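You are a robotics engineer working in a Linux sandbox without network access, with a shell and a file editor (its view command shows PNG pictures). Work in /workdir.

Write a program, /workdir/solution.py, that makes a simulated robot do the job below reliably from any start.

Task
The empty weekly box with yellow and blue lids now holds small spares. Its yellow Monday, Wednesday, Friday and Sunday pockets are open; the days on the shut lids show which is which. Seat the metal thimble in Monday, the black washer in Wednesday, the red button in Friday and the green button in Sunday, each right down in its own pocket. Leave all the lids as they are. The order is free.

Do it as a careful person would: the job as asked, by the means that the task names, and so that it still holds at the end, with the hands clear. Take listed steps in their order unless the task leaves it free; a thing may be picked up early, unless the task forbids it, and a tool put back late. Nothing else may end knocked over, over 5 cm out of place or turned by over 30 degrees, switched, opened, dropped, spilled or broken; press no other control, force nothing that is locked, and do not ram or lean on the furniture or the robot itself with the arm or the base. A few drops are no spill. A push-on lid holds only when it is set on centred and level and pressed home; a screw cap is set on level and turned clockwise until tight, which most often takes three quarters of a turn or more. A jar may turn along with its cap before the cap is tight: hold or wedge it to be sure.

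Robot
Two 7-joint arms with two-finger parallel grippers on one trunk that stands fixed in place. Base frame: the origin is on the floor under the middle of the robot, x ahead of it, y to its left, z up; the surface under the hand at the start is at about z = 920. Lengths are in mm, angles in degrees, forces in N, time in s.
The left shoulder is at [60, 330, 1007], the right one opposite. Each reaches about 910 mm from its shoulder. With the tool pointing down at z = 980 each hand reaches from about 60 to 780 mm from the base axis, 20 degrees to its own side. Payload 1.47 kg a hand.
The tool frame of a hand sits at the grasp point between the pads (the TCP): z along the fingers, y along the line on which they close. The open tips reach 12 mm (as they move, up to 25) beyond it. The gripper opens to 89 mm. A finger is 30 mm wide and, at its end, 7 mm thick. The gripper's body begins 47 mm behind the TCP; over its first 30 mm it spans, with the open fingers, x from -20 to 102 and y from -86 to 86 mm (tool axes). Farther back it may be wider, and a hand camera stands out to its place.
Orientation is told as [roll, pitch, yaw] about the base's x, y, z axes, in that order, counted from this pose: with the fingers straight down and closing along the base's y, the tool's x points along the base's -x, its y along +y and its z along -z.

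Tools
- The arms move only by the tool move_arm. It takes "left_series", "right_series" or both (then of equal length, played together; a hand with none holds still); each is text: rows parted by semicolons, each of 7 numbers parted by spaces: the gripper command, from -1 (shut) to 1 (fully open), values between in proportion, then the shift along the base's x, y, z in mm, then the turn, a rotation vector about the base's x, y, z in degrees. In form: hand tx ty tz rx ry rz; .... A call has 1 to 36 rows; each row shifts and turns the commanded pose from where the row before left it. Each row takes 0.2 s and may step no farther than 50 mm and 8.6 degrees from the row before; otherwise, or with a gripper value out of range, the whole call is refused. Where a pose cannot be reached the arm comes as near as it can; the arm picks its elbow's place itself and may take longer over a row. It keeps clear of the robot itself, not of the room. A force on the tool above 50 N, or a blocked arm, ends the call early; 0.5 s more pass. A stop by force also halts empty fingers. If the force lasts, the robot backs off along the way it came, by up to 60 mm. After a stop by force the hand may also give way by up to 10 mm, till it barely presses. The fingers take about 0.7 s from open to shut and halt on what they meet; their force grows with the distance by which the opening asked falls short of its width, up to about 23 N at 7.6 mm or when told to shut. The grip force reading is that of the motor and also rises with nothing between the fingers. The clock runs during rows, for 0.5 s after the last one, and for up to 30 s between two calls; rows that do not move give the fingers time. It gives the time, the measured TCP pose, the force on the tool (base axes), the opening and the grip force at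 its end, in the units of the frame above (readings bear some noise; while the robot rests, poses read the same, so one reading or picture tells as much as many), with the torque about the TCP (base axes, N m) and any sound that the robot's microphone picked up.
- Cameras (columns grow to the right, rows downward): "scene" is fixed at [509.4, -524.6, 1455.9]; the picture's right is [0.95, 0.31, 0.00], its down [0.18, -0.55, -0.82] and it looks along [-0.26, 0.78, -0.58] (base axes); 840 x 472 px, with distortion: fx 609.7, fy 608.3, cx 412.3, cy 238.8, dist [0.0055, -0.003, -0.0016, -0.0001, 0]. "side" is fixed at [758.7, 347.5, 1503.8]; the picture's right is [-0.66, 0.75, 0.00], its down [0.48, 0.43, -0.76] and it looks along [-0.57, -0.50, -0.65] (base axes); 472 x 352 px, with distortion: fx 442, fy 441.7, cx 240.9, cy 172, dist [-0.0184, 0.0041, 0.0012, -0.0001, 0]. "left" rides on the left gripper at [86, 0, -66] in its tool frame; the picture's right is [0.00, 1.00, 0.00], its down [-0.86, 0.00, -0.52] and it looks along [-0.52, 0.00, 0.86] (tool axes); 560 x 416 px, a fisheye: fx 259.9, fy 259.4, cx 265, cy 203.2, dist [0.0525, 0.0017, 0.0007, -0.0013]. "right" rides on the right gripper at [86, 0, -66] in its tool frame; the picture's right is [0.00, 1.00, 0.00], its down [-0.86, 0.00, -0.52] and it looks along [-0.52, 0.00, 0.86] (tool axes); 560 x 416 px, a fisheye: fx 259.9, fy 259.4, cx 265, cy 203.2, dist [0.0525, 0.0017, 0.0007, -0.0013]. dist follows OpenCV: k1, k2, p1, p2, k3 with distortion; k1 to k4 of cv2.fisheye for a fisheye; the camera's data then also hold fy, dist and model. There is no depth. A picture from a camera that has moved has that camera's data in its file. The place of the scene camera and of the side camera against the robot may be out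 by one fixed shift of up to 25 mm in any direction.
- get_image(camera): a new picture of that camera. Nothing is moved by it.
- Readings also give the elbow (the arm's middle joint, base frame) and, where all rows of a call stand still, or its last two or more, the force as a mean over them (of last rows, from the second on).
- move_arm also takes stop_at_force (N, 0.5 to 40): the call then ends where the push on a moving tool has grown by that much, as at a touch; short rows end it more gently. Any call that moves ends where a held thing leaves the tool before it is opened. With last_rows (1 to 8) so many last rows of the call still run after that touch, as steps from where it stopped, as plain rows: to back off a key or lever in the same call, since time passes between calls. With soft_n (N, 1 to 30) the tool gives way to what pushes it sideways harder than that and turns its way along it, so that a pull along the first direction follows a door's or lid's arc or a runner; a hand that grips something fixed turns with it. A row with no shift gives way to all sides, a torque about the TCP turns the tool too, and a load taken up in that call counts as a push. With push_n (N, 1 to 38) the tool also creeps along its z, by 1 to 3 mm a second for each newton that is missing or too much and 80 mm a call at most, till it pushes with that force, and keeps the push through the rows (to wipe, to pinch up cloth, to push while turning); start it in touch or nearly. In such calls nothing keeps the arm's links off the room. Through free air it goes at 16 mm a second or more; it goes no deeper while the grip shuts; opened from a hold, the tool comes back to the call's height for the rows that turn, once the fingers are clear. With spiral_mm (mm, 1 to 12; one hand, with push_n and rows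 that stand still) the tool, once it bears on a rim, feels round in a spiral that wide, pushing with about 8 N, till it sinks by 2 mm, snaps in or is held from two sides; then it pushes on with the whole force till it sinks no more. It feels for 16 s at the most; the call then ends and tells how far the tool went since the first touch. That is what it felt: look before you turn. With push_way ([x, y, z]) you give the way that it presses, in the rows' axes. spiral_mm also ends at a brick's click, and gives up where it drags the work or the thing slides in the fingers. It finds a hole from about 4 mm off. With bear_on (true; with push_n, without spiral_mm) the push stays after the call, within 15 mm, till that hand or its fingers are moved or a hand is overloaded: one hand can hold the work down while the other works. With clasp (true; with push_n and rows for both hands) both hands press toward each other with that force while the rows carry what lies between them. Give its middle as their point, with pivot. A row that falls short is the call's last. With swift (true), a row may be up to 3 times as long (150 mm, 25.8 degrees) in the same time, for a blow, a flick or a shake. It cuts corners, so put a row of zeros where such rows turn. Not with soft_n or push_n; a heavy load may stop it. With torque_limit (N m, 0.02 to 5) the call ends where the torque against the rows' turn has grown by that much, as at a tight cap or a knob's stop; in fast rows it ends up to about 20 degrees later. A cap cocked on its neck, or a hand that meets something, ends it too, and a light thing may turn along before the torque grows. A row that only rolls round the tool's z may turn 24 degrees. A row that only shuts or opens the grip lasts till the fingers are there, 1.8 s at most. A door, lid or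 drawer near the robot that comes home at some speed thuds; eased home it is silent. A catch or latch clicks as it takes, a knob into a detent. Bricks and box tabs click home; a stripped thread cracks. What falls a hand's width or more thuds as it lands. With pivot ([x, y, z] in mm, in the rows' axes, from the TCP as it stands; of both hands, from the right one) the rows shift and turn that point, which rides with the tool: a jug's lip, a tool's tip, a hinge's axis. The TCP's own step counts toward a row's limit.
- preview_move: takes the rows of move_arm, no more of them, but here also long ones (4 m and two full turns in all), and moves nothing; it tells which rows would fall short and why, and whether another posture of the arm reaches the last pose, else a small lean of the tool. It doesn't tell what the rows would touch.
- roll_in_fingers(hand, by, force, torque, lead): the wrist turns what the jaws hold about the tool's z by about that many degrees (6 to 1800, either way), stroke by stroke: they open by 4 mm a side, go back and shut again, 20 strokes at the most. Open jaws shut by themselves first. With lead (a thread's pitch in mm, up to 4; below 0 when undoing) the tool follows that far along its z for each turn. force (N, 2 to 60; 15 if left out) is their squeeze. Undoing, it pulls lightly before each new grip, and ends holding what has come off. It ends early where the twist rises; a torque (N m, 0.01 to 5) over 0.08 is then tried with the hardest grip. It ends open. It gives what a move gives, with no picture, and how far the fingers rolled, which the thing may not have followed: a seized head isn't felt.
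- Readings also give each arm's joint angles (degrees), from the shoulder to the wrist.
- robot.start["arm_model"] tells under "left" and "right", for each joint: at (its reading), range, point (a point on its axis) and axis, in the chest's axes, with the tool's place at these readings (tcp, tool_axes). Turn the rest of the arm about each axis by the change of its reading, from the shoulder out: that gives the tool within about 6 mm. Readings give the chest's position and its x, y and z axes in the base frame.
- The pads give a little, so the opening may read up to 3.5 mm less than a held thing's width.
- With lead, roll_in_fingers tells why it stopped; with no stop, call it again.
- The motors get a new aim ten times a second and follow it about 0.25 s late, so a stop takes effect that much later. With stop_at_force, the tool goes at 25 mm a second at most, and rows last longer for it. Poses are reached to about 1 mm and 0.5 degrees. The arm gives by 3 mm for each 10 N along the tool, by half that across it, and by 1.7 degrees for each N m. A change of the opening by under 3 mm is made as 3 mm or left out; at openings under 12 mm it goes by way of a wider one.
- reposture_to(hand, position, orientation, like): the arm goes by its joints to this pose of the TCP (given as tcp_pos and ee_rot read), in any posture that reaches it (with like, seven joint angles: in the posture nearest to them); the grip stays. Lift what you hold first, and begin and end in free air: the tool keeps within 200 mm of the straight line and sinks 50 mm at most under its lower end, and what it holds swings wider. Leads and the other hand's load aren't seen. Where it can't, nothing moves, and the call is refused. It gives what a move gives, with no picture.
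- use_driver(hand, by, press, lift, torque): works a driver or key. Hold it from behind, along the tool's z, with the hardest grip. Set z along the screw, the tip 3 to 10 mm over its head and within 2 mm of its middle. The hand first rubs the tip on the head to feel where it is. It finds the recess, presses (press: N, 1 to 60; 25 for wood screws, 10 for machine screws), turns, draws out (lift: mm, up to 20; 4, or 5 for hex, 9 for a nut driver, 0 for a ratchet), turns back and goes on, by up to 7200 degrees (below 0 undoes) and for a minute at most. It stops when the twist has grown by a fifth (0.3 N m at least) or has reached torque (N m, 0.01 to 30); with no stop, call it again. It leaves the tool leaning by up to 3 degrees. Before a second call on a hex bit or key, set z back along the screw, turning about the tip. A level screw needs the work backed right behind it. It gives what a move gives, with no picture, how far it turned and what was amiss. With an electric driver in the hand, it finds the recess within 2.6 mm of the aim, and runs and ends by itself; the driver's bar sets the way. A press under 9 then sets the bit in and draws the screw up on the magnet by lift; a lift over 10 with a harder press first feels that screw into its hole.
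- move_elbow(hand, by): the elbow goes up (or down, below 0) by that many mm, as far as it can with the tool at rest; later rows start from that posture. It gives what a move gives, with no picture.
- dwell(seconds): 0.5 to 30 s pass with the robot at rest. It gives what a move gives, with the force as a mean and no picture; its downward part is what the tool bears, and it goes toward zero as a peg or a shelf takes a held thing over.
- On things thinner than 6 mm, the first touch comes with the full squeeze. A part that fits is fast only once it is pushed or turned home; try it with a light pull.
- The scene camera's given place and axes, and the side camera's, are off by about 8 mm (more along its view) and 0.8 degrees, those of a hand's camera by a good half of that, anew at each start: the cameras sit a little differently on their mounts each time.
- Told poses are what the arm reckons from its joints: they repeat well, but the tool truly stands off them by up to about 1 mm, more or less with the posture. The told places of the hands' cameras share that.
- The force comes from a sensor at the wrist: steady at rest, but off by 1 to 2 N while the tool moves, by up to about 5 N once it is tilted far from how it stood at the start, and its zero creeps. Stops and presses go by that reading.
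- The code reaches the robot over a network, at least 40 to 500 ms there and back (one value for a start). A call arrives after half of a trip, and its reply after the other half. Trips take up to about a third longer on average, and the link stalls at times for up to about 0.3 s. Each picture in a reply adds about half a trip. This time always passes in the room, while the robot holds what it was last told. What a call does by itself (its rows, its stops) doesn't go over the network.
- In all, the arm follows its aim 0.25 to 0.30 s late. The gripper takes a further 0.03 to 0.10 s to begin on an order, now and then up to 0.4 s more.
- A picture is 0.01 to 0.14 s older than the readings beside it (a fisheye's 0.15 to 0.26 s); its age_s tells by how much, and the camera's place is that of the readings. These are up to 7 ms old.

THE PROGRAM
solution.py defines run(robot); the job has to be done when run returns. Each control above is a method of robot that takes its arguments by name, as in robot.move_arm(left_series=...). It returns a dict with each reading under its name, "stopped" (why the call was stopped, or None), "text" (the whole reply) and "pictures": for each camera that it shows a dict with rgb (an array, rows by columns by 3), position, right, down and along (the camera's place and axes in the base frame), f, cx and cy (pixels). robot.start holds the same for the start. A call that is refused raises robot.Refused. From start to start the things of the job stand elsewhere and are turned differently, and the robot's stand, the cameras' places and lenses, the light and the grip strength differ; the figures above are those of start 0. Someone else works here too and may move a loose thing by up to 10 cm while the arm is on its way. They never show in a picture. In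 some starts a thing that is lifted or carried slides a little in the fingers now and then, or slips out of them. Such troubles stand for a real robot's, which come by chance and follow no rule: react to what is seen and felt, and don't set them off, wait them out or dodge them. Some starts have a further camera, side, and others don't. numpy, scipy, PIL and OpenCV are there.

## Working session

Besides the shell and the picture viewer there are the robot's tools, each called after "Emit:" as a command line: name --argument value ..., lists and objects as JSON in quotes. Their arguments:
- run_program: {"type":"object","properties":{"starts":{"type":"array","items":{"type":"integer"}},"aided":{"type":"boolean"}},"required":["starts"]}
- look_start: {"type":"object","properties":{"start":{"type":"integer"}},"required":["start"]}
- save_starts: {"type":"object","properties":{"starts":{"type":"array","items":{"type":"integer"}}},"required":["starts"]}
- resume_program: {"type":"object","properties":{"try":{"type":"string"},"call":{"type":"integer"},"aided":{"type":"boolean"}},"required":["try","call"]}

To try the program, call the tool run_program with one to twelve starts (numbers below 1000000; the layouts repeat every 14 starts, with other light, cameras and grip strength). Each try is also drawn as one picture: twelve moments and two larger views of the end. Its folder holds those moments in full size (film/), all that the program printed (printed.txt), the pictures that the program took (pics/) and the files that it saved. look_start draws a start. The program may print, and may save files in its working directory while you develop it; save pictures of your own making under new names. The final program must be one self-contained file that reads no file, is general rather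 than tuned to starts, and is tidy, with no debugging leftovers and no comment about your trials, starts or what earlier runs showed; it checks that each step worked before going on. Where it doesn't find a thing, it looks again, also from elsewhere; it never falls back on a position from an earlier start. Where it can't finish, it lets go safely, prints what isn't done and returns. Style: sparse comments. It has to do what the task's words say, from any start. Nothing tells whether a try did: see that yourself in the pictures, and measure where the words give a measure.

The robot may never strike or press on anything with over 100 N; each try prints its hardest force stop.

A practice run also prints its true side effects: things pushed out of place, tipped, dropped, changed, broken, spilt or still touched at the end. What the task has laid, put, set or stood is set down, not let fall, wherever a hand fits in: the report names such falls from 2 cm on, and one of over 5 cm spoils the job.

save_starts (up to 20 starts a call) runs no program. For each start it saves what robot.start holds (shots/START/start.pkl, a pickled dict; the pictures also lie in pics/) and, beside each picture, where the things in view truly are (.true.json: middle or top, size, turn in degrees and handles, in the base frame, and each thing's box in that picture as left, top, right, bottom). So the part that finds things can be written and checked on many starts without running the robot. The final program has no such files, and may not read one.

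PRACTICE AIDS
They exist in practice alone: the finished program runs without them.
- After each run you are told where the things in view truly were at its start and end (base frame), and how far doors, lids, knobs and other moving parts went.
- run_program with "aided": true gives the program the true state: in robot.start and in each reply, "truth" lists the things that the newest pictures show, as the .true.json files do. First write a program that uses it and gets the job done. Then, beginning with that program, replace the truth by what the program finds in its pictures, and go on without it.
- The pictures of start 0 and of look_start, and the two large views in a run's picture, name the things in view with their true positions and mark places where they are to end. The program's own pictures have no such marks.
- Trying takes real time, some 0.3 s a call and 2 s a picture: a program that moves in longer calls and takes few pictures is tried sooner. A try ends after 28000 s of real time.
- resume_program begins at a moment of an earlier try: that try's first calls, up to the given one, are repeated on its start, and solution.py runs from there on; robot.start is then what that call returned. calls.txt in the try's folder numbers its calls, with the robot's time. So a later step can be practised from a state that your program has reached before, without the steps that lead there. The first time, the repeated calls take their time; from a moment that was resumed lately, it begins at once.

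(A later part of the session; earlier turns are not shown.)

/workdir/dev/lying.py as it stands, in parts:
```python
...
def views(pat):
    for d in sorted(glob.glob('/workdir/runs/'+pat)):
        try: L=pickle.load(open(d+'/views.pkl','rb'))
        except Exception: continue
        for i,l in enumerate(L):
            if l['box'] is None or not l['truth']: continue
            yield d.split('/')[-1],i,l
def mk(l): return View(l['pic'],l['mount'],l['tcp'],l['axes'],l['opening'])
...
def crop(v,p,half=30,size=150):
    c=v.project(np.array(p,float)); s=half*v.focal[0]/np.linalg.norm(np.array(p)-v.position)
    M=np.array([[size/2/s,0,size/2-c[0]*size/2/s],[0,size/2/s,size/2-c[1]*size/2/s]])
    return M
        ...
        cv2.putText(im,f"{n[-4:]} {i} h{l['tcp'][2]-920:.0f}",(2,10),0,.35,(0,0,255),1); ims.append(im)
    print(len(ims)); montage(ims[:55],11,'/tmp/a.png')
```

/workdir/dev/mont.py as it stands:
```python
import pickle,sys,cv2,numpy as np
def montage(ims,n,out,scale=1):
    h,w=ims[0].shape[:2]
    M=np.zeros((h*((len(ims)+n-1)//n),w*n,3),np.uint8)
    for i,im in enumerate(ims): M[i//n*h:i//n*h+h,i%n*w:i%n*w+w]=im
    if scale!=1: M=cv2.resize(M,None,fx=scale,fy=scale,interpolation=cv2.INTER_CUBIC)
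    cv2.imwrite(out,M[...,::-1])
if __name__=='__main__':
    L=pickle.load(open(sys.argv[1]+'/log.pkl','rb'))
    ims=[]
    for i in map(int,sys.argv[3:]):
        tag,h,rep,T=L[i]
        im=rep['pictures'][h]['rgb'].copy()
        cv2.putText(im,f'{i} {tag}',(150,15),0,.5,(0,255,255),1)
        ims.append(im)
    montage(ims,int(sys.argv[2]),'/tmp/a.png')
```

Emit:
run_program --starts '[4201,4605,4807,4908,5312,2103,2305,2608]' --aided true

```text
start 4201: the program ran to its end; ended at 129 s after 93 calls; force stops 0; side effects: none; picture: runs/026_start4201/film.png
truly, at the start (base frame, mm): thimble middle [425.0, 266.0, 930.0], turned 46.0 degrees; monday morning cell top [469.0, 146.0, 922.0], turned -90.0 degrees; tap washer middle [356.0, 12.0, 922.0], turned 59.0 degrees; wednesday morning cell top [469.0, 82.0, 922.0], turned -90.0 degrees; red coat button middle [342.0, 171.0, 922.0], turned 39.0 degrees; friday morning cell top [469.0, 18.0, 922.0], turned -90.0 degrees; green coat button middle [396.0, -31.0, 922.0], turned 47.0 degrees; sunday morning cell top [469.0, -46.0, 922.0], turned -90.0 degrees; sunday morning lid middle [485.0, -46.0, 960.0], turned to 85.0 degrees (shut 0.0, open 85.0); monday morning lid middle [485.0, 146.0, 960.0], turned to 85.0 degrees (shut 0.0, open 85.0); bottle cork middle [380.0, -170.0, 937.0], turned -90.0 degrees; friday morning lid middle [485.0, 18.0, 960.0], turned to 85.0 degrees (shut 0.0, open 85.0); saturday morning lid middle [466.0, -14.0, 939.0], turned to -0.0 degrees (shut 0.0, open 85.0); tuesday morning lid middle [467.0, 114.0, 939.0], turned to -0.0 degrees (shut 0.0, open 85.0); sunday evening lid middle [513.0, -46.0, 939.0], turned to -0.0 degrees (shut 0.0, open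 85.0); wednesday morning lid middle [485.0, 82.0, 960.0], turned to 85.0 degrees (shut 0.0, open 85.0)
truly, at the end (base frame, mm): thimble middle [472.0, 147.0, 932.0], turned -145.0 degrees; monday morning cell top [469.0, 146.0, 922.0], turned -90.0 degrees; tap washer middle [356.0, 12.0, 922.0], turned 59.0 degrees; wednesday morning cell top [469.0, 82.0, 922.0], turned -90.0 degrees; red coat button middle [342.0, 171.0, 922.0], turned 39.0 degrees; friday morning cell top [469.0, 18.0, 922.0], turned -90.0 degrees; green coat button middle [396.0, -31.0, 922.0], turned 47.0 degrees; sunday morning cell top [469.0, -46.0, 922.0], turned -90.0 degrees; bottle cork middle [380.0, -170.0, 937.0], turned -90.0 degrees; monday morning lid middle [485.0, 146.0, 960.0], turned to 85.0 degrees (shut 0.0, open 85.0); walnut middle [598.0, 288.0, 939.0], turned -72.0 degrees; tuesday morning lid middle [467.0, 114.0, 939.0], turned to -0.0 degrees (shut 0.0, open 85.0); sour cherry middle [612.0, -401.0, 934.0], turned 139.0 degrees; walnut middle [612.0, 331.0, 939.0], turned -144.0 degrees; monday evening lid middle [514.0, 146.0, 939.0], turned to -0.0 degrees (shut 0.0, open 85.0); sour cherry middle [614.0, -427.0, 934.0], turned -119.0 degrees
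truly, parts that move: sunday morning lid turns from 0 (shut) to 85 (open) degrees: 85 at the start, 85 to 85 on the way, 85 at the end; monday morning lid turns from 0 (shut) to 85 (open) degrees: 85 at the start, 85 to 85 on the way, 85 at the end; friday morning lid turns from 0 (shut) to 85 (open) degrees: 85 at the start, 85 to 85 on the way, 85 at the end; saturday morning lid turns from 0 (shut) to 85 (open) degrees: -0 at the start, -0 to -0 on the way, -0 at the end; tuesday morning lid turns from 0 (shut) to 85 (open) degrees: -0 at the start, -0 to -0 on the way, -0 at the end; sunday evening lid turns from 0 (shut) to 85 (open) degrees: -0 at the start, -0 to -0 on the way, -0 at the end; wednesday morning lid turns from 0 (shut) to 85 (open) degrees: 85 at the start, 85 to 85 on the way, 85 at the end; monday evening lid turns from 0 (shut) to 85 (open) degrees: -0 at the start, -0 to -0 on the way, -0 at the end
thimble: dropped on purpose
thimble: dropped on purpose
All four things are seated.

start 4605: the program ran to its end; ended at 115 s after 103 calls; force stops 0; side effects: none; picture: runs/026_start4605/film.png
truly, at the start (base frame, mm): thimble middle [447.0, 24.0, 930.0], turned -38.0 degrees; monday morning cell top [569.0, 46.0, 922.0], turned -90.0 degrees; tap washer middle [509.0, -72.0, 922.0], turned -101.0 degrees; wednesday morning cell top [569.0, -18.0, 922.0], turned -90.0 degrees; red coat button middle [457.0, -36.0, 922.0], turned -18.0 degrees; friday morning cell top [569.0, -82.0, 922.0], turned -90.0 degrees; green coat button middle [577.0, -203.0, 922.0], turned -52.0 degrees; sunday morning cell top [569.0, -146.0, 922.0], turned -90.0 degrees; bottle cork middle [480.0, -270.0, 937.0], turned -90.0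 degrees; monday morning lid middle [585.0, 46.0, 960.0], turned to 85.0 degrees (shut 0.0, open 85.0); tuesday morning lid middle [567.0, 14.0, 939.0], turned to -0.0 degrees (shut 0.0, open 85.0); wednesday morning lid middle [585.0, -18.0, 960.0], turned to 85.0 degrees (shut 0.0, open 85.0); monday evening lid middle [614.0, 46.0, 939.0], turned to -0.0 degrees (shut 0.0, open 85.0); thursday morning lid middle [566.0, -50.0, 939.0], turned to -0.0 degrees (shut 0.0, open 85.0); sunday morning lid middle [585.0, -146.0, 960.0], turned to 85.0 degrees (shut 0.0, open 85.0); tuesday evening lid middle [614.0, 14.0, 939.0], turned to -0.0 degrees (shut 0.0, open 85.0)
truly, at the end (base frame, mm): thimble middle [571.0, 43.0, 932.0], turned -6.0 degrees; monday morning cell top [569.0, 46.0, 922.0], turned -90.0 degrees; tap washer middle [509.0, -72.0, 922.0], turned -101.0 degrees; wednesday morning cell top [569.0, -18.0, 922.0], turned -90.0 degrees; red coat button middle [457.0, -36.0, 922.0], turned -18.0 degrees; friday morning cell top [569.0, -82.0, 922.0], turned -90.0 degrees; green coat button middle [577.0, -203.0, 922.0], turned -52.0 degrees; sunday morning cell top [569.0, -146.0, 922.0], turned -90.0 degrees; bottle cork middle [480.0, -270.0, 937.0], turned -90.0 degrees; kitchen scale tare button middle [474.0, 595.0, 939.0], slid to -0.0 (shut 0.0, open 2.0); sunday morning lid middle [585.0, -146.0, 960.0], turned to 85.0 degrees (shut 0.0, open 85.0); saturday morning lid middle [566.0, -114.0, 939.0], turned to -0.0 degrees (shut 0.0, open 85.0); kitchen scale middle [560.0, 650.0, 929.0], turned -90.0 degrees; brass pestle middle [672.0, -288.0, 936.0], turned 179.0 degrees; sunday evening lid middle [613.0, -146.0, 939.0], turned to -0.0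 degrees (shut 0.0, open 85.0)
truly, parts that move: monday morning lid turns from 0 (shut) to 85 (open) degrees: 85 at the start, 85 to 85 on the way, 85 at the end; tuesday morning lid turns from 0 (shut) to 85 (open) degrees: -0 at the start, -0 to -0 on the way, -0 at the end; wednesday morning lid turns from 0 (shut) to 85 (open) degrees: 85 at the start, 85 to 85 on the way, 85 at the end; monday evening lid turns from 0 (shut) to 85 (open) degrees: -0 at the start, -0 to -0 on the way, -0 at the end; thursday morning lid turns from 0 (shut) to 85 (open) degrees: -0 at the start, -0 to -0 on the way, -0 at the end; sunday morning lid turns from 0 (shut) to 85 (open) degrees: 85 at the start, 85 to 85 on the way, 85 at the end; tuesday evening lid turns from 0 (shut) to 85 (open) degrees: -0 at the start, -0 to -0 on the way, -0 at the end; friday morning lid turns from 0 (shut) to 85 (open) degrees: 85 at the start, 85 to 85 on the way, 85 at the end
thimble: it is no longer where it was seen
thimble: dropped on purpose
thimble: dropped on purpose
All four things are seated.

start 4807: the program ran to its end; ended at 72 s after 63 calls; force stops 0; side effects: none; picture: runs/026_start4807/film.png
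truly, at the start (base frame, mm): thimble middle [571.0, 131.0, 930.0], turned 142.0 degrees; monday morning cell top [519.0, 46.0, 922.0], turned -90.0 degrees; tap washer middle [470.0, -78.0, 922.0], turned -113.0 degrees; wednesday morning cell top [519.0, -18.0, 922.0], turned -90.0 degrees; red coat button middle [408.0, 32.0, 922.0], turned -80.0 degrees; friday morning cell top [519.0, -82.0, 922.0], turned -90.0 degrees; green coat button middle [535.0, -193.0, 922.0], turned -85.0 degrees; sunday morning cell top [519.0, -146.0, 922.0], turned -90.0 degrees; bottle cork middle [430.0, -270.0, 937.0], turned -90.0 degrees; monday morning lid middle [535.0, 46.0, 960.0], turned to 85.0 degrees (shut 0.0, open 85.0); sunday morning lid middle [535.0, -146.0, 960.0], turned to 85.0 degrees (shut 0.0, open 85.0); saturday morning lid middle [516.0, -114.0, 939.0], turned to -0.0 degrees (shut 0.0, open 85.0); friday morning lid middle [535.0, -82.0, 960.0], turned to 85.0 degrees (shut 0.0, open 85.0); tuesday morning lid middle [517.0, 14.0, 939.0], turned to -0.0 degrees (shut 0.0, open 85.0); wednesday morning lid middle [535.0, -18.0, 960.0], turned to 85.0 degrees (shut 0.0, open 85.0); monday evening lid middle [564.0, 46.0, 939.0], turned to -0.0 degrees (shut 0.0, open 85.0)
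truly, at the end (base frame, mm): thimble middle [511.0, 52.0, 935.0], turned 100.0 degrees; monday morning cell top [519.0, 46.0, 922.0], turned -90.0 degrees; tap washer middle [470.0, -78.0, 922.0], turned -113.0 degrees; wednesday morning cell top [519.0, -18.0, 922.0], turned -90.0 degrees; red coat button middle [408.0, 32.0, 922.0], turned -80.0 degrees; friday morning cell top [519.0, -82.0, 922.0], turned -90.0 degrees; green coat button middle [535.0, -193.0, 922.0], turned -85.0 degrees; sunday morning cell top [519.0, -146.0, 922.0], turned -90.0 degrees; bottle cork middle [430.0, -270.0, 937.0], turned -90.0 degrees; sunday morning lid middle [535.0, -146.0, 960.0], turned to 85.0 degrees (shut 0.0, open 85.0); brass pestle middle [622.0, -288.0, 936.0], turned 179.0 degrees; saturday morning lid middle [516.0, -114.0, 939.0], turned to -0.0 degrees (shut 0.0, open 85.0); kitchen scale middle [510.0, 650.0, 929.0], turned -90.0 degrees; sunday evening lid middle [563.0, -146.0, 939.0], turned to -0.0 degrees (shut 0.0, open 85.0); chilled lamb cube middle [651.0, 400.0, 937.0], turned 180.0 degrees; friday morning lid middle [535.0, -82.0, 960.0], turned to 85.0 degrees (shut 0.0, open 85.0)
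truly, parts that move: monday morning lid turns from 0 (shut) to 85 (open) degrees: 85 at the start, 85 to 85 on the way, 85 at the end; sunday morning lid turns from 0 (shut) to 85 (open) degrees: 85 at the start, 85 to 85 on the way, 85 at the end; saturday morning lid turns from 0 (shut) to 85 (open) degrees: -0 at the start, -0 to -0 on the way, -0 at the end; friday morning lid turns from 0 (shut) to 85 (open) degrees: 85 at the start, 85 to 85 on the way, 85 at the end; tuesday morning lid turns from 0 (shut) to 85 (open) degrees: -0 at the start, -0 to -0 on the way, -0 at the end; wednesday morning lid turns from 0 (shut) to 85 (open) degrees: 85 at the start, 85 to 85 on the way, 85 at the end; monday evening lid turns from 0 (shut) to 85 (open) degrees: -0 at the start, -0 to -0 on the way, -0 at the end; tuesday evening lid turns from 0 (shut) to 85 (open) degrees: -0 at the start, -0 to -0 on the way, -0 at the end
thimble: dropped on purpose
thimble: dropped on purpose
All four things are seated.

start 4908: the program ran to its end; ended at 101 s after 64 calls; force stops 0; side effects: none; picture: runs/026_start4908/film.png
truly, at the start (base frame, mm): thimble middle [380.0, 230.0, 930.0], turned -4.0 degrees; monday morning cell top [469.0, 96.0, 922.0], turned -90.0 degrees; tap washer middle [330.0, -44.0, 922.0], turned -168.0 degrees; wednesday morning cell top [469.0, 32.0, 922.0], turned -90.0 degrees; red coat button middle [335.0, 48.0, 922.0], turned 39.0 degrees; friday morning cell top [469.0, -32.0, 922.0], turned -90.0 degrees; green coat button middle [415.0, -105.0, 922.0], turned -117.0 degrees; sunday morning cell top [469.0, -96.0, 922.0], turned -90.0 degrees; sunday morning lid middle [485.0, -96.0, 960.0], turned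 to 85.0 degrees (shut 0.0, open 85.0); friday morning lid middle [485.0, -32.0, 960.0], turned to 85.0 degrees (shut 0.0, open 85.0); saturday morning lid middle [466.0, -64.0, 939.0], turned to -0.0 degrees (shut 0.0, open 85.0); bottle cork middle [380.0, -220.0, 937.0], turned -90.0 degrees; thursday morning lid middle [467.0, 0.0, 939.0], turned to -0.0 degrees (shut 0.0, open 85.0); sunday evening lid middle [513.0, -96.0, 939.0], turned to -0.0 degrees (shut 0.0, open 85.0); wednesday morning lid middle [485.0, 32.0, 960.0], turned to 85.0 degrees (shut 0.0, open 85.0); saturday evening lid middle [513.0, -64.0, 939.0], turned to -0.0 degrees (shut 0.0, open 85.0)
truly, at the end (base frame, mm): 
truly, parts that move: sunday morning lid turns from 0 (shut) to 85 (open) degrees: 85 at the start, 85 to 85 on the way, 85 at the end; friday morning lid turns from 0 (shut) to 85 (open) degrees: 85 at the start, 85 to 85 on the way, 85 at the end; saturday morning lid turns from 0 (shut) to 85 (open) degrees: -0 at the start, -0 to -0 on the way, -0 at the end; thursday morning lid turns from 0 (shut) to 85 (open) degrees: -0 at the start, -0 to -0 on the way, -0 at the end; sunday evening lid turns from 0 (shut) to 85 (open) degrees: -0 at the start, -0 to -0 on the way, -0 at the end; wednesday morning lid turns from 0 (shut) to 85 (open) degrees: 85 at the start, 85 to 85 on the way, 85 at the end; saturday evening lid turns from 0 (shut) to 85 (open) degrees: -0 at the start, -0 to -0 on the way, -0 at the end; monday morning lid turns from 0 (shut) to 85 (open) degrees: 85 at the start, 85 to 85 on the way, 85 at the end
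thimble: dropped on purpose
thimble: dropped on purpose
All four things are seated.

start 5312: the program ran to its end; ended at 287 s after 314 calls; force stops 0; side effects: none; picture: runs/026_start5312/film.png
truly, at the start (base frame, mm): thimble middle [380.0, 189.0, 930.0], turned -86.0 degrees; monday morning cell top [519.0, 96.0, 922.0], turned -90.0 degrees; tap washer middle [466.0, 23.0, 922.0], turned 58.0 degrees; wednesday morning cell top [519.0, 32.0, 922.0], turned -90.0 degrees; red coat button middle [452.0, 104.0, 922.0], turned -28.0 degrees; friday morning cell top [519.0, -32.0, 922.0], turned -90.0 degrees; green coat button middle [409.0, -146.0, 922.0], turned 136.0 degrees; sunday morning cell top [519.0, -96.0, 922.0], turned -90.0 degrees; bottle cork middle [430.0, -220.0, 937.0], turned -90.0 degrees; sunday morning lid middle [535.0, -96.0, 960.0], turned to 85.0 degrees (shut 0.0, open 85.0); saturday morning lid middle [516.0, -64.0, 939.0], turned to -0.0 degrees (shut 0.0, open 85.0); friday morning lid middle [535.0, -32.0, 960.0], turned to 85.0 degrees (shut 0.0, open 85.0); thursday morning lid middle [517.0, 0.0, 939.0], turned to -0.0 degrees (shut 0.0, open 85.0); sunday evening lid middle [563.0, -96.0, 939.0], turned to -0.0 degrees (shut 0.0, open 85.0); saturday evening lid middle [563.0, -64.0, 939.0], turned to -0.0 degrees (shut 0.0, open 85.0); monday morning lid middle [535.0, 96.0, 960.0], turned to 85.0 degrees (shut 0.0, open 85.0)
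truly, at the end (base frame, mm): thimble middle [469.0, 80.0, 928.0], turned -38.0 degrees; monday morning cell top [519.0, 96.0, 922.0], turned -90.0 degrees; tap washer middle [466.0, 23.0, 922.0], turned 58.0 degrees; wednesday morning cell top [519.0, 32.0, 922.0], turned -90.0 degrees; red coat button middle [450.0, 104.0, 922.0], turned -28.0 degrees; friday morning cell top [519.0, -32.0, 922.0], turned -90.0 degrees; green coat button middle [409.0, -146.0, 922.0], turned 136.0 degrees; sunday morning cell top [519.0, -96.0, 922.0], turned -90.0 degrees; bottle cork middle [430.0, -220.0, 937.0], turned -90.0 degrees; kitchen scale tare button middle [424.0, 645.0, 939.0], slid to -0.0 (shut 0.0, open 2.0); brass pestle middle [622.0, -238.0, 936.0], turned 179.0 degrees; sunday morning lid middle [535.0, -96.0, 960.0], turned to 85.0 degrees (shut 0.0, open 85.0); monday morning lid middle [535.0, 96.0, 960.0], turned to 85.0 degrees (shut 0.0, open 85.0); chilled lamb cube middle [651.0, 450.0, 937.0], turned 180.0 degrees; sour cherry middle [662.0, -451.0, 934.0], turned 139.0 degrees; walnut middle [662.0, 281.0, 939.0], turned -144.0 degrees
truly, parts that move: sunday morning lid turns from 0 (shut) to 85 (open) degrees: 85 at the start, 85 to 85 on the way, 85 at the end; saturday morning lid turns from 0 (shut) to 85 (open) degrees: -0 at the start, -0 to -0 on the way, -0 at the end; friday morning lid turns from 0 (shut) to 85 (open) degrees: 85 at the start, 85 to 85 on the way, 85 at the end; thursday morning lid turns from 0 (shut) to 85 (open) degrees: -0 at the start, -0 to -0 on the way, -0 at the end; sunday evening lid turns from 0 (shut) to 85 (open) degrees: -0 at the start, -0 to -0 on the way, -0 at the end; saturday evening lid turns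 from 0 (shut) to 85 (open) degrees: -0 at the start, -0 to -0 on the way, -0 at the end; monday morning lid turns from 0 (shut) to 85 (open) degrees: 85 at the start, 85 to 85 on the way, 85 at the end; tuesday morning lid turns from 0 (shut) to 85 (open) degrees: -0 at the start, -0 to -0 on the way, -0 at the end
thimble: dropped on purpose
thimble: the fingers came down on something
thimble: the fingers came down on something
thimble: the fingers came down on something
thimble: the fingers came down on something
thimble: the fingers came down on something
thimble: the fingers came down on something
thimble: the fingers came down on something
thimble: the fingers came down on something
thimble: the fingers came down on something
thimble: it is no longer where it was seen
thimble: the fingers came down on something
thimble: it is no longer where it was seen
thimble: the fingers came down on something
thimble: the fingers came down on something
thimble: the fingers came down on something
Not done: the thimble is not seated in Monday.

start 2103: the program ran to its end; ended at 100 s after 65 calls; force stops 0; side effects: none; picture: runs/026_start2103/film.png
truly, at the start (base frame, mm): thimble middle [395.0, 44.0, 930.0], turned -156.0 degrees; monday morning cell top [519.0, 46.0, 922.0], turned -90.0 degrees; tap washer middle [363.0, -104.0, 922.0], turned -62.0 degrees; wednesday morning cell top [519.0, -18.0, 922.0], turned -90.0 degrees; red coat button middle [397.0, -19.0, 922.0], turned 17.0 degrees; friday morning cell top [519.0, -82.0, 922.0], turned -90.0 degrees; green coat button middle [369.0, -230.0, 922.0], turned 37.0 degrees; sunday morning cell top [519.0, -146.0, 922.0], turned -90.0 degrees; bottle cork middle [430.0, -270.0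, 937.0], turned -90.0 degrees; sunday morning lid middle [535.0, -146.0, 960.0], turned to 85.0 degrees (shut 0.0, open 85.0); monday morning lid middle [535.0, 46.0, 960.0], turned to 85.0 degrees (shut 0.0, open 85.0); saturday morning lid middle [516.0, -114.0, 939.0], turned to -0.0 degrees (shut 0.0, open 85.0); friday morning lid middle [535.0, -82.0, 960.0], turned to 85.0 degrees (shut 0.0, open 85.0); tuesday morning lid middle [517.0, 14.0, 939.0], turned to -0.0 degrees (shut 0.0, open 85.0); wednesday morning lid middle [535.0, -18.0, 960.0], turned to 85.0 degrees (shut 0.0, open 85.0); thursday morning lid middle [516.0, -50.0, 939.0], turned to -0.0 degrees (shut 0.0, open 85.0)
truly, at the end (base frame, mm): thimble middle [516.0, 45.0, 930.0], turned -80.0 degrees; monday morning cell top [519.0, 46.0, 922.0], turned -90.0 degrees; tap washer middle [363.0, -104.0, 922.0], turned -62.0 degrees; wednesday morning cell top [519.0, -18.0, 922.0], turned -90.0 degrees; red coat button middle [397.0, -19.0, 922.0], turned 17.0 degrees; friday morning cell top [519.0, -82.0, 922.0], turned -90.0 degrees; green coat button middle [369.0, -230.0, 922.0], turned 37.0 degrees; sunday morning cell top [519.0, -146.0, 922.0], turned -90.0 degrees; bottle cork middle [430.0, -270.0, 937.0], turned -90.0 degrees; kitchen scale tare button middle [424.0, 595.0, 939.0], slid to -0.0 (shut 0.0, open 2.0); sunday morning lid middle [535.0, -146.0, 960.0], turned to 85.0 degrees (shut 0.0, open 85.0); brass pestle middle [622.0, -288.0, 936.0], turned 179.0 degrees; saturday morning lid middle [516.0, -114.0, 939.0], turned to -0.0 degrees (shut 0.0, open 85.0); kitchen scale middle [510.0, 650.0, 929.0], turned -90.0 degrees; sunday evening lid middle [563.0, -146.0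, 939.0], turned to -0.0 degrees (shut 0.0, open 85.0); chilled lamb cube middle [651.0, 400.0, 937.0], turned 180.0 degrees
truly, parts that move: sunday morning lid turns from 0 (shut) to 85 (open) degrees: 85 at the start, 85 to 85 on the way, 85 at the end; monday morning lid turns from 0 (shut) to 85 (open) degrees: 85 at the start, 85 to 85 on the way, 85 at the end; saturday morning lid turns from 0 (shut) to 85 (open) degrees: -0 at the start, -0 to -0 on the way, -0 at the end; friday morning lid turns from 0 (shut) to 85 (open) degrees: 85 at the start, 85 to 85 on the way, 85 at the end; tuesday morning lid turns from 0 (shut) to 85 (open) degrees: -0 at the start, -0 to -0 on the way, -0 at the end; wednesday morning lid turns from 0 (shut) to 85 (open) degrees: 85 at the start, 85 to 85 on the way, 85 at the end; thursday morning lid turns from 0 (shut) to 85 (open) degrees: -0 at the start, -0 to -0 on the way, -0 at the end; monday evening lid turns from 0 (shut) to 85 (open) degrees: -0 at the start, -0 to -0 on the way, -0 at the end
thimble: dropped on purpose
thimble: dropped on purpose
All four things are seated.

start 2305: the program ran to its end; ended at 113 s after 97 calls; force stops 0; side effects: none; picture: runs/026_start2305/film.png
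truly, at the start (base frame, mm): thimble middle [362.0, 69.0, 930.0], turned 26.0 degrees; monday morning cell top [519.0, 96.0, 922.0], turned -90.0 degrees; tap washer middle [392.0, -6.0, 922.0], turned 109.0 degrees; wednesday morning cell top [519.0, 32.0, 922.0], turned -90.0 degrees; red coat button middle [453.0, 20.0, 922.0], turned 0.0 degrees; friday morning cell top [519.0, -32.0, 922.0], turned -90.0 degrees; green coat button middle [411.0, -67.0, 922.0], turned 22.0 degrees; sunday morning cell top [519.0, -96.0, 922.0], turned -90.0 degrees; bottle cork middle [430.0, -220.0, 937.0], turned -90.0 degrees; sunday morning lid middle [535.0, -96.0, 960.0], turned to 85.0 degrees (shut 0.0, open 85.0); saturday morning lid middle [517.0, -64.0, 939.0], turned to -0.0 degrees (shut 0.0, open 85.0); friday morning lid middle [535.0, -32.0, 960.0], turned to 85.0 degrees (shut 0.0, open 85.0); thursday morning lid middle [517.0, 0.0, 939.0], turned to -0.0 degrees (shut 0.0, open 85.0); sunday evening lid middle [564.0, -96.0, 939.0], turned to -0.0 degrees (shut 0.0, open 85.0); saturday evening lid middle [564.0, -64.0, 939.0], turned to -0.0 degrees (shut 0.0, open 85.0); wednesday morning lid middle [535.0, 32.0, 960.0], turned to 85.0 degrees (shut 0.0, open 85.0)
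truly, at the end (base frame, mm): thimble middle [524.0, 96.0, 932.0], turned 29.0 degrees; monday morning cell top [519.0, 96.0, 922.0], turned -90.0 degrees; tap washer middle [392.0, -6.0, 922.0], turned 109.0 degrees; wednesday morning cell top [519.0, 32.0, 922.0], turned -90.0 degrees; red coat button middle [453.0, 20.0, 922.0], turned 0.0 degrees; friday morning cell top [519.0, -32.0, 922.0], turned -90.0 degrees; green coat button middle [411.0, -67.0, 922.0], turned 22.0 degrees; sunday morning cell top [519.0, -96.0, 922.0], turned -90.0 degrees; bottle cork middle [430.0, -220.0, 937.0], turned -90.0 degrees; kitchen scale tare button middle [424.0, 645.0, 939.0], slid to -0.0 (shut 0.0, open 2.0); brass pestle middle [623.0, -238.0, 936.0], turned 179.0 degrees; sunday morning lid middle [535.0, -96.0, 960.0], turned to 85.0 degrees (shut 0.0, open 85.0); monday morning lid middle [535.0, 96.0, 960.0], turned to 85.0 degrees (shut 0.0, open 85.0); chilled lamb cube middle [651.0, 450.0, 937.0], turned 180.0 degrees; sour cherry middle [662.0, -451.0, 934.0], turned 139.0 degrees; walnut middle [662.0, 282.0, 939.0], turned -144.0 degrees
truly, parts that move: sunday morning lid turns from 0 (shut) to 85 (open) degrees: 85 at the start, 85 to 85 on the way, 85 at the end; saturday morning lid turns from 0 (shut) to 85 (open) degrees: -0 at the start, -0 to -0 on the way, -0 at the end; friday morning lid turns from 0 (shut) to 85 (open) degrees: 85 at the start, 85 to 85 on the way, 85 at the end; thursday morning lid turns from 0 (shut) to 85 (open) degrees: -0 at the start, -0 to -0 on the way, -0 at the end; sunday evening lid turns from 0 (shut) to 85 (open) degrees: -0 at the start, -0 to -0 on the way, -0 at the end; saturday evening lid turns from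 0 (shut) to 85 (open) degrees: -0 at the start, -0 to -0 on the way, -0 at the end; wednesday morning lid turns from 0 (shut) to 85 (open) degrees: 85 at the start, 85 to 85 on the way, 85 at the end; monday morning lid turns from 0 (shut) to 85 (open) degrees: 85 at the start, 85 to 85 on the way, 85 at the end
thimble: dropped on purpose
thimble: dropped on purpose
All four things are seated.

start 2608: the program ran to its end; ended at 169 s after 165 calls; force stops 0; side effects: none; picture: runs/026_start2608/film.png
truly, at the start (base frame, mm): thimble middle [434.0, 131.0, 930.0], turned -52.0 degrees; monday morning cell top [569.0, 46.0, 922.0], turned -90.0 degrees; tap washer middle [467.0, -32.0, 922.0], turned -148.0 degrees; wednesday morning cell top [569.0, -18.0, 922.0], turned -90.0 degrees; red coat button middle [431.0, 40.0, 922.0], turned -146.0 degrees; friday morning cell top [569.0, -82.0, 922.0], turned -90.0 degrees; green coat button middle [567.0, -195.0, 922.0], turned 115.0 degrees; sunday morning cell top [569.0, -146.0, 922.0], turned -90.0 degrees; bottle cork middle [480.0, -270.0, 937.0], turned -90.0 degrees; monday morning lid middle [585.0, 46.0, 960.0], turned to 85.0 degrees (shut 0.0, open 85.0); tuesday morning lid middle [567.0, 14.0, 939.0], turned to -0.0 degrees (shut 0.0, open 85.0); wednesday morning lid middle [585.0, -18.0, 960.0], turned to 85.0 degrees (shut 0.0, open 85.0); sunday morning lid middle [585.0, -146.0, 960.0], turned to 85.0 degrees (shut 0.0, open 85.0); monday evening lid middle [614.0, 46.0, 939.0], turned to -0.0 degrees (shut 0.0, open 85.0); saturday morning lid middle [566.0, -114.0, 939.0], turned to -0.0 degrees (shut 0.0, open 85.0); thursday morning lid middle [566.0, -50.0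, 939.0], turned to -0.0 degrees (shut 0.0, open 85.0)
truly, at the end (base frame, mm): thimble middle [567.0, 47.0, 932.0], turned -46.0 degrees; monday morning cell top [569.0, 46.0, 922.0], turned -90.0 degrees; tap washer middle [467.0, -32.0, 922.0], turned -148.0 degrees; wednesday morning cell top [569.0, -18.0, 922.0], turned -90.0 degrees; red coat button middle [431.0, 40.0, 922.0], turned -146.0 degrees; friday morning cell top [569.0, -82.0, 922.0], turned -90.0 degrees; green coat button middle [567.0, -195.0, 922.0], turned 115.0 degrees; sunday morning cell top [569.0, -146.0, 922.0], turned -90.0 degrees; bottle cork middle [480.0, -270.0, 937.0], turned -90.0 degrees; kitchen scale tare button middle [474.0, 595.0, 939.0], slid to -0.0 (shut 0.0, open 2.0); sunday morning lid middle [585.0, -146.0, 960.0], turned to 85.0 degrees (shut 0.0, open 85.0); saturday morning lid middle [566.0, -114.0, 939.0], turned to -0.0 degrees (shut 0.0, open 85.0); kitchen scale middle [560.0, 650.0, 929.0], turned -90.0 degrees; brass pestle middle [672.0, -288.0, 936.0], turned 179.0 degrees; sunday evening lid middle [613.0, -146.0, 939.0], turned to -0.0 degrees (shut 0.0, open 85.0)
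truly, parts that move: monday morning lid turns from 0 (shut) to 85 (open) degrees: 85 at the start, 85 to 85 on the way, 85 at the end; tuesday morning lid turns from 0 (shut) to 85 (open) degrees: -0 at the start, -0 to -0 on the way, -0 at the end; wednesday morning lid turns from 0 (shut) to 85 (open) degrees: 85 at the start, 85 to 85 on the way, 85 at the end; sunday morning lid turns from 0 (shut) to 85 (open) degrees: 85 at the start, 85 to 85 on the way, 85 at the end; monday evening lid turns from 0 (shut) to 85 (open) degrees: -0 at the start, -0 to -0 on the way, -0 at the end; saturday morning lid turns from 0 (shut) to 85 (open) degrees: -0 at the start, -0 to -0 on the way, -0 at the end; thursday morning lid turns from 0 (shut) to 85 (open) degrees: -0 at the start, -0 to -0 on the way, -0 at the end; tuesday evening lid turns from 0 (shut) to 85 (open) degrees: -0 at the start, -0 to -0 on the way, -0 at the end
thimble: dropped on purpose
thimble: the left hand was stopped on its way
thimble: dropped on purpose
thimble: it is no longer where it was seen
thimble: it slipped out of the fingers
All four things are seated.
```

```bash
cd /workdir/runs && for d in 026*; do echo == $d; grep -h "DROP\|STATE\|SETBACK" $d/out.txt | grep -v "dropped on purpose" | sed 's/array//; s/<run_path>.//' | cut -c1-135 | head -14; done; grep -n -B22 -m2 "came down on" 026_start5312/out.txt | grep -v "fit_box\|find_box\|washer\|button" | cut -c1-200; grep -n -B8 -m1 "stopped on its way" 026_start2608/out.txt | cut -c1-200
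```

```text
== 026_start2103
DROP thimble cross at [-57.8  95.8]
STATE thimble False [(([-52.6,  92.9,   9.5]), 'yaw', -150.0, 'tilt', 0, [920.0, 941.0])] pic 10
DROP thimble cross at [-41.7  95.9]
STATE thimble True [(([-24.5,  94.1,   9.6]), 'yaw', -80.0, 'tilt', 97, [915.0, 945.0])] pic 15
== 026_start2305
DROP thimble cross at [-61.9  96. ]
STATE thimble False [(([-56. ,  66.5,   9.3]), 'yaw', 19.0, 'tilt', 0, [920.0, 941.0])] pic 11
DROP thimble cross at [-59.4  95.7]
STATE thimble False [(([-60.9,  94.4,   9.7]), 'yaw', 22.0, 'tilt', 0, [920.0, 941.0])] pic 17
STATE thimble True [(([-16.7,  96.6,  11.4]), 'yaw', 29.0, 'tilt', 0, [922.0, 943.0])] pic 23
== 026_start2608
DROP thimble cross at [-38.8  96. ]
STATE thimble False [(([-98.5,  95.5,   6.7]), 'yaw', -99.0, 'tilt', 97, [914.0, 942.0])] pic 10
SETBACK Setback: the left hand was stopped on its way
STATE thimble False [(([-97.9,  95.3,   6.6]), 'yaw', -99.0, 'tilt', 97, [914.0, 942.0])] pic 15
DROP thimble cross at [-56.2  96. ]
STATE thimble False [(([-91.9,  98.4,   9.9]), 'yaw', -69.0, 'tilt', 0, [920.0, 941.0])] pic 26
SETBACK Setback: it is no longer where it was seen
STATE thimble False [(([-136.5,   50.9,   10. ]), 'yaw', -65.0, 'tilt', 0, [920.0, 941.0])] pic 31
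SETBACK Setback: it slipped out of the fingers
STATE thimble False [(([-73.8,  95.1,   9.9]), 'yaw', -43.0, 'tilt', 0, [920.0, 941.0])] pic 38
STATE thimble True [(([-23.2,  96.2,  12. ]), 'yaw', -46.0, 'tilt', 0, [922.0, 943.0])] pic 44
== 026_start4201
DROP thimble cross at [-52.5  95.9]
STATE thimble False [(([-87.1, 165.2,   7.2]), 'yaw', -104.0, 'tilt', 97, [914.0, 943.0])] pic 10
DROP thimble cross at [-59.9  96. ]
STATE thimble False [(([-102.6,   95.2,    9. ]), 'yaw', -148.0, 'tilt', 0, [920.0, 941.0])] pic 16
STATE thimble True [(([-18.3,  96.7,  11.1]), 'yaw', -145.0, 'tilt', 0, [922.0, 943.0])] pic 22
== 026_start4605
SETBACK Setback: it is no longer where it was seen
DROP thimble cross at [-58.5  96.2]
STATE thimble False [(([-66.3,  76.3,   7.7]), 'yaw', -39.0, 'tilt', 97, [917.0, 939.0])] pic 13
DROP thimble rise at [-76.   95.9]
STATE thimble False [(([-68.2, 123.2,   9.6]), 'yaw', -3.0, 'tilt', 0, [920.0, 941.0])] pic 19
STATE thimble True [(([-20.2,  92.5,  11.6]), 'yaw', -6.0, 'tilt', 0, [922.0, 943.0])] pic 25
== 026_start4807
DROP thimble rise at [-79.  96.]
STATE thimble False [(([-77.8,  91.2,   9.3]), 'yaw', 134.0, 'tilt', 0, [920.0, 941.0])] pic 10
DROP thimble cross at [-39.2  96.1]
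STATE thimble True [(([-29.6, 103.3,  14.2]), 'yaw', 100.0, 'tilt', 61, [919.0, 952.0])] pic 15
== 026_start4908
DROP thimble cross at [-42.3  96. ]
STATE thimble False [(([-105.5,  123.5,    7.1]), 'yaw', -167.0, 'tilt', 97, [914.0, 943.0])] pic 10
DROP thimble cross at [-37.3  96. ]
STATE thimble True [] pic 15
== 026_start5312
DROP thimble cross at [-57.  96.]
STATE thimble False [(([-70.3,  79.9,   7.8]), 'yaw', -38.0, 'tilt', 97, [914.0, 943.0])] pic 10
SETBACK Setback: the fingers came down on something
STATE thimble False [(([-70.4,  80.8,   7.8]), 'yaw', -38.0, 'tilt', 97, [914.0, 943.0])] pic 15
SETBACK Setback: the fingers came down on something
STATE thimble False [(([-70.6,  80.3,   7.6]), 'yaw', -38.0, 'tilt', 97, [914.0, 943.0])] pic 21
SETBACK Setback: the fingers came down on something
STATE thimble False [(([-70.4,  80.2,   7.6]), 'yaw', -38.0, 'tilt', 97, [914.0, 943.0])] pic 26
SETBACK Setback: the fingers came down on something
STATE thimble False [(([-69.7,  79.3,   7.6]), 'yaw', -38.0, 'tilt', 97, [914.0, 943.0])] pic 31
SETBACK Setback: the fingers came down on something
STATE thimble False [(([-70.5,  80.5,   7.6]), 'yaw', -38.0, 'tilt', 97, [914.0, 943.0])] pic 36
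SETBACK Setback: the fingers came down on something
STATE thimble False [(([-70.5,  80.4,   7.6]), 'yaw', -38.0, 'tilt', 97, [914.0, 943.0])] pic 41
75-    find_thing ('thimble', (array([468.9,  77.1, 920.2]), 0.57, None))
76-hover_over seat l 46.5 [ 468.9   76.5 1019.9] err [-0.  -0.6 -0.3] yaw -0.5 F [ 0.  -0.2  0.1] w 38.5 gf 0.0 
77-  PIC 12 hover_over/look
80-    find_thing ('thimble', (array([467.4,  77.4, 920.2]), 0.64, 240))
81-    grips [[29.394023882255052, 9.0], [14.394023882255054, 6.0], [44.394023882255055, 9.0], [29.394023882255052, 6.0]]
82-move approach l 48.5 [ 459.2   72.9 1020. ] err [-0.4 -0.  -0.2] yaw 29.4 F [0.2 0.  0.1] w 38.5 gf 0.0 
83-move approach l 51.1 [459.8  73.2 974.4] err [ 0.2  0.3 -0.8] yaw 29.4 F [0.3 0.  0.1] w 38.5 gf 0.1 
84-  PIC 13 fetch/approach
85-    find_thing ('thimble', (array([467.7,  77.4, 920.2]), 0.65, 240))
92-    way_is_clear True
93-move take l 53.2 [460.   73.1 950.4] err [0.2 0.2 0.2] yaw 29.4 F [0.1 0.  0.1] w 38.5 gf 0.1 
94-lower take l 55.0 [460.3  72.9 948. ] err [ 0.4 -0.1 11.8] yaw None F [0.  0.  0.7] w 38.5 gf 0.3 STOP stopped in row 6 (left hand): the force on the tool changed by as much
95:SETBACK <run_path>.Setback: the fingers came down on something
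--
117-    find_thing ('thimble', (array([472.4,  80.6, 920.3]), 0.67, 340))
118-hover_over seat l 64.7 [ 473.1   80.3 1020.2] err [ 0.7 -0.3 -0.1] yaw -0.6 F [ 0.2 -0.1  0. ] w 38.5 gf 0.0 
119-  PIC 18 hover_over/look
122-    find_thing ('thimble', (array([474.2,  84.9, 920.3]), 0.6, 40))
123-    grips [[-0.6002221902752837, 6.0], [14.399777809724716, 9.0], [14.399777809724716, 6.0], [-0.6002221902752837, 9.0]]
124-move approach l 66.0 [ 468.6   85.1 1020.1] err [ 0.4  0.2 -0.2] yaw -0.6 F [ 0.3 -0.1  0. ] w 38.5 gf 0.0 
125-move approach l 68.7 [467.5  84.9 975.3] err [-0.7 -0.   0. ] yaw -0.6 F [0.2 0.  0.1] w 38.5 gf 0.0 
126-  PIC 19 fetch/approach
127-    find_thing ('thimble', None)
134-    way_is_clear True
135-move take l 70.8 [468.2  84.9 950.1] err [ 0.  -0.  -0.2] yaw -0.6 F [0.1 0.1 0.3] w 38.5 gf 0.1 
136-lower take l 72.5 [468.6  84.5 948.2] err [ 0.4 -0.4 11.9] yaw None F [0.1 0.2 0.6] w 38.5 gf 0.5 STOP stopped in row 6 (left hand): the force on the tool changed by as much
137:SETBACK <run_path>.Setback: the fingers came down on something
86-    find_thing ('black washer', (array([466.7, -31.7, 921.3]), 0.99, None))
87-    find_thing ('red button', (array([432.2,  41. , 921.3]), 0.99, None))
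88-    find_thing ('green button', None)
89-    find_thing ('black washer', None)
90-    find_thing ('red button', None)
91-    find_thing ('green button', None)
92-    way_is_clear False
93-move take l 51.4 [657.4  17.  967.2] err [ 0.9 -0.5 15.8] yaw -1.1 F [0.3 0.4 0.8] w 37.9 gf 0.1 STOP stopped in row 5 (left hand): the force on the tool changed by as much
94:SETBACK <run_path>.Setback: the left hand was stopped on its way
```

```bash
cd /workdir/dev && cat pics.py; sed -n 62,86p ../runs/026_start2608/out.txt | cut -c1-170; python3 - <<'EOF'
from lying import *
from mont import montage
ims=[]
for run,i,p in (('026_start4908',15,(469,96,930)),('026_start4807',15,(519,46,930)),('026_start2103',15,(519,46,930)),('026_start2608',11,(663,17,925)),('026_start2608',12,(663,17,925)),('026_start2608',13,(663,17,925)),('026_start5312',12,(469,80,925)),('026_start5312',13,(469,80,925))):
    l=pickle.load(open(f'/workdir/runs/{run}/views.pkl','rb'))[i]; v=mk(l)
    im=cv2.warpAffine(l['pic']['rgb'],crop(v,p,50,280),(280,280),flags=cv2.INTER_CUBIC); cv2.putText(im,f"{run[-4:]} {i}",(2,14),0,.5,(0,0,255),1); ims.append(im)
montage(ims,4,'/tmp/a.png')
EOF
```

```text
import pickle,sys,cv2,glob
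from mont import montage
d=sys.argv[1] if '/' in sys.argv[1] else sorted(glob.glob('/workdir/runs/*_start'+sys.argv[1]))[-1]
L=pickle.load(open(d+'/views.pkl','rb')); ims=[]
for i in map(int,sys.argv[3:]):
    im=L[i]['pic']['rgb'].copy(); cv2.putText(im,f"{i} {L[i]['tag']}",(120,15),0,.5,(0,255,255),1); ims.append(im)
montage(ims,int(sys.argv[2]),'/tmp/a.png')
    fit_box [589.7 -49.8 921.3  -0.9]
    find_box [589.7 -49.8 921.3  -0.9]
    in_pocket ('thimble', np.False_)
look_into_pocket <genexpr> l 40.9 [ 585.7   46.5 1021.2] err [-0.5  0.2 -0.1] yaw -0.9 F [ 0.1 -0.1  0. ] w 88.8 gf 0.1 
  PIC 10 is_seated/look
    fit_box [589.9 -51.1 921.3  -0.9]
    find_box [589.9 -51.1 921.3  -0.9]
    in_pocket ('thimble', np.False_)
STATE thimble False [(array([-98.5,  95.5,   6.7]), 'yaw', -99.0, 'tilt', 97, [914.0, 942.0])] pic 10
sightings hover_over l 42.5 [ 530.6    9.2 1101.6] err [-0.3 -0.7  0.3] yaw -0.9 F [ 0.1  0.1 -0.1] w 88.8 gf 0.0 
  PIC 11 sightings/look
    fit_box [589.5 -51.4 921.3  -1. ]
    find_box [589.5 -51.4 921.3  -1. ]
    find_thing ('thimble', (array([658.3,  40.2, 921.3]), 0.58, 280))
hover_over seat l 44.7 [ 658.7   40.6 1021.7] err [0.4 0.4 0.4] yaw -1.0 F [0.  0.1 0.3] w 37.9 gf 0.0 
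  PIC 12 hover_over/look
    fit_box [589.8 -49.9 921.3  -1.1]
    find_box [589.8 -49.9 921.3  -1.1]
    find_thing ('thimble', (array([647.5,  17.7, 921.3]), 0.63, 280))
    grips [[-1.1422580183280409, -9.0]]
move approach l 46.9 [ 655.3   18.8 1020.2] err [-1.2  1.3 -1.1] yaw -1.1 F [0.2 0.1 0. ] w 37.9 gf 0.1 
move approach l 49.5 [657.6  16.5 977.3] err [ 1.1 -1.   1. ] yaw -1.1 F [0.4 0.  0.1] w 37.9 gf 0.1 
  PIC 13 fetch/approach
    find_thing ('thimble', None)
    find_thing ('black washer', (array([466.7, -31.7, 921.3]), 0.99, None))
```

View /tmp/a.png

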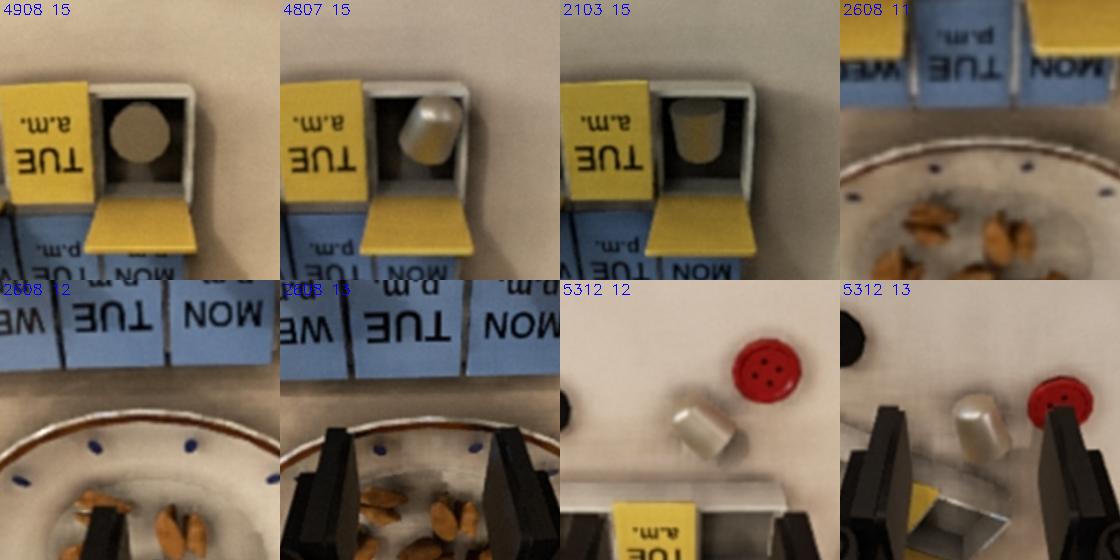

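```bash
cd /workdir/runs && grep -h -A3 "PIC .* \(sightings\|hover_over\)/look" 01[45]*/out.txt 023*/out.txt | grep "find_thing" | grep array | sed "s/.*find_thing ('\([a-z ]*\)'.*), \([0-9.]*\), \(.*\)))/\1,\2,\3/" | python3 -c "
import sys,collections,numpy as np
d=collections.defaultdict(list)
for l in sys.stdin:
    n,s,h=l.strip().split(','); d[n,h=='None'].append(float(s))
for k,v in d.items(): print(k,len(v),sorted(v)[:10],np.median(v))
"
```

```text
('thimble', True) 69 [0.62, 0.63, 0.65, 0.67, 0.68, 0.69, 0.71, 0.73, 0.73, 0.74] 0.8
('black washer', True) 72 [0.68, 0.68, 0.71, 0.74, 0.76, 0.76, 0.76, 0.77, 0.99, 0.99] 1.0
('red button', True) 81 [0.55, 0.58, 0.81, 0.84, 0.84, 0.85, 0.87, 0.87, 0.96, 0.97] 0.99
('green button', True) 85 [0.98, 0.98, 0.98, 0.98, 0.98, 0.98, 0.98, 0.99, 0.99, 0.99] 0.99
('thimble', False) 4 [0.81, 0.84, 0.9, 0.99] 0.87
```

```bash
cd /workdir/runs && grep -H -A3 "PIC .* \(sightings\|hover_over\)/look" 01[45]*/out.txt 023*/out.txt | grep "find_thing" | grep array | grep -v thimble | grep "), 0\.[5-8]" | cut -c1-150
```

```text
015_start4807/out.txt-    find_thing ('black washer', (array([657.3,  88.7, 920.4]), 0.68, None))
015_start4807/out.txt-    find_thing ('black washer', (array([611.2,  40.9, 920.3]), 0.76, None))
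015_start4807/out.txt-    find_thing ('black washer', (array([653.1,  89. , 920.4]), 0.71, None))
015_start5312/out.txt-    find_thing ('red button', (array([451.6, 104.6, 920. ]), 0.85, None))
015_start5312/out.txt-    find_thing ('red button', (array([451.8, 103.1, 920. ]), 0.84, None))
015_start5312/out.txt-    find_thing ('red button', (array([451.2, 104.8, 920. ]), 0.87, None))
015_start5312/out.txt-    find_thing ('red button', (array([451.5, 104. , 920. ]), 0.84, None))
015_start5312/out.txt-    find_thing ('red button', (array([450.4, 101.8, 920. ]), 0.87, None))
015_start5312/out.txt-    find_thing ('red button', (array([449.9, 101.3, 920. ]), 0.81, None))
023_start2002/out.txt-    find_thing ('black washer', (array([564.4,  80.4, 920.2]), 0.77, None))
023_start2002/out.txt-    find_thing ('black washer', (array([606.7, 137.4, 920.2]), 0.74, None))
023_start2002/out.txt-    find_thing ('black washer', (array([565.3,  98.4, 920.1]), 0.76, None))
023_start4201/out.txt-    find_thing ('red button', (array([288.4, 271.1, 921. ]), 0.55, None))
023_start4807/out.txt-    find_thing ('red button', (array([340.8, 173.1, 920.6]), 0.58, None))
023_start5312/out.txt-    find_thing ('black washer', (array([645.4, 131.2, 920.3]), 0.68, None))
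023_start5312/out.txt-    find_thing ('black washer', (array([616.8,  88.4, 920.2]), 0.76, None))
```

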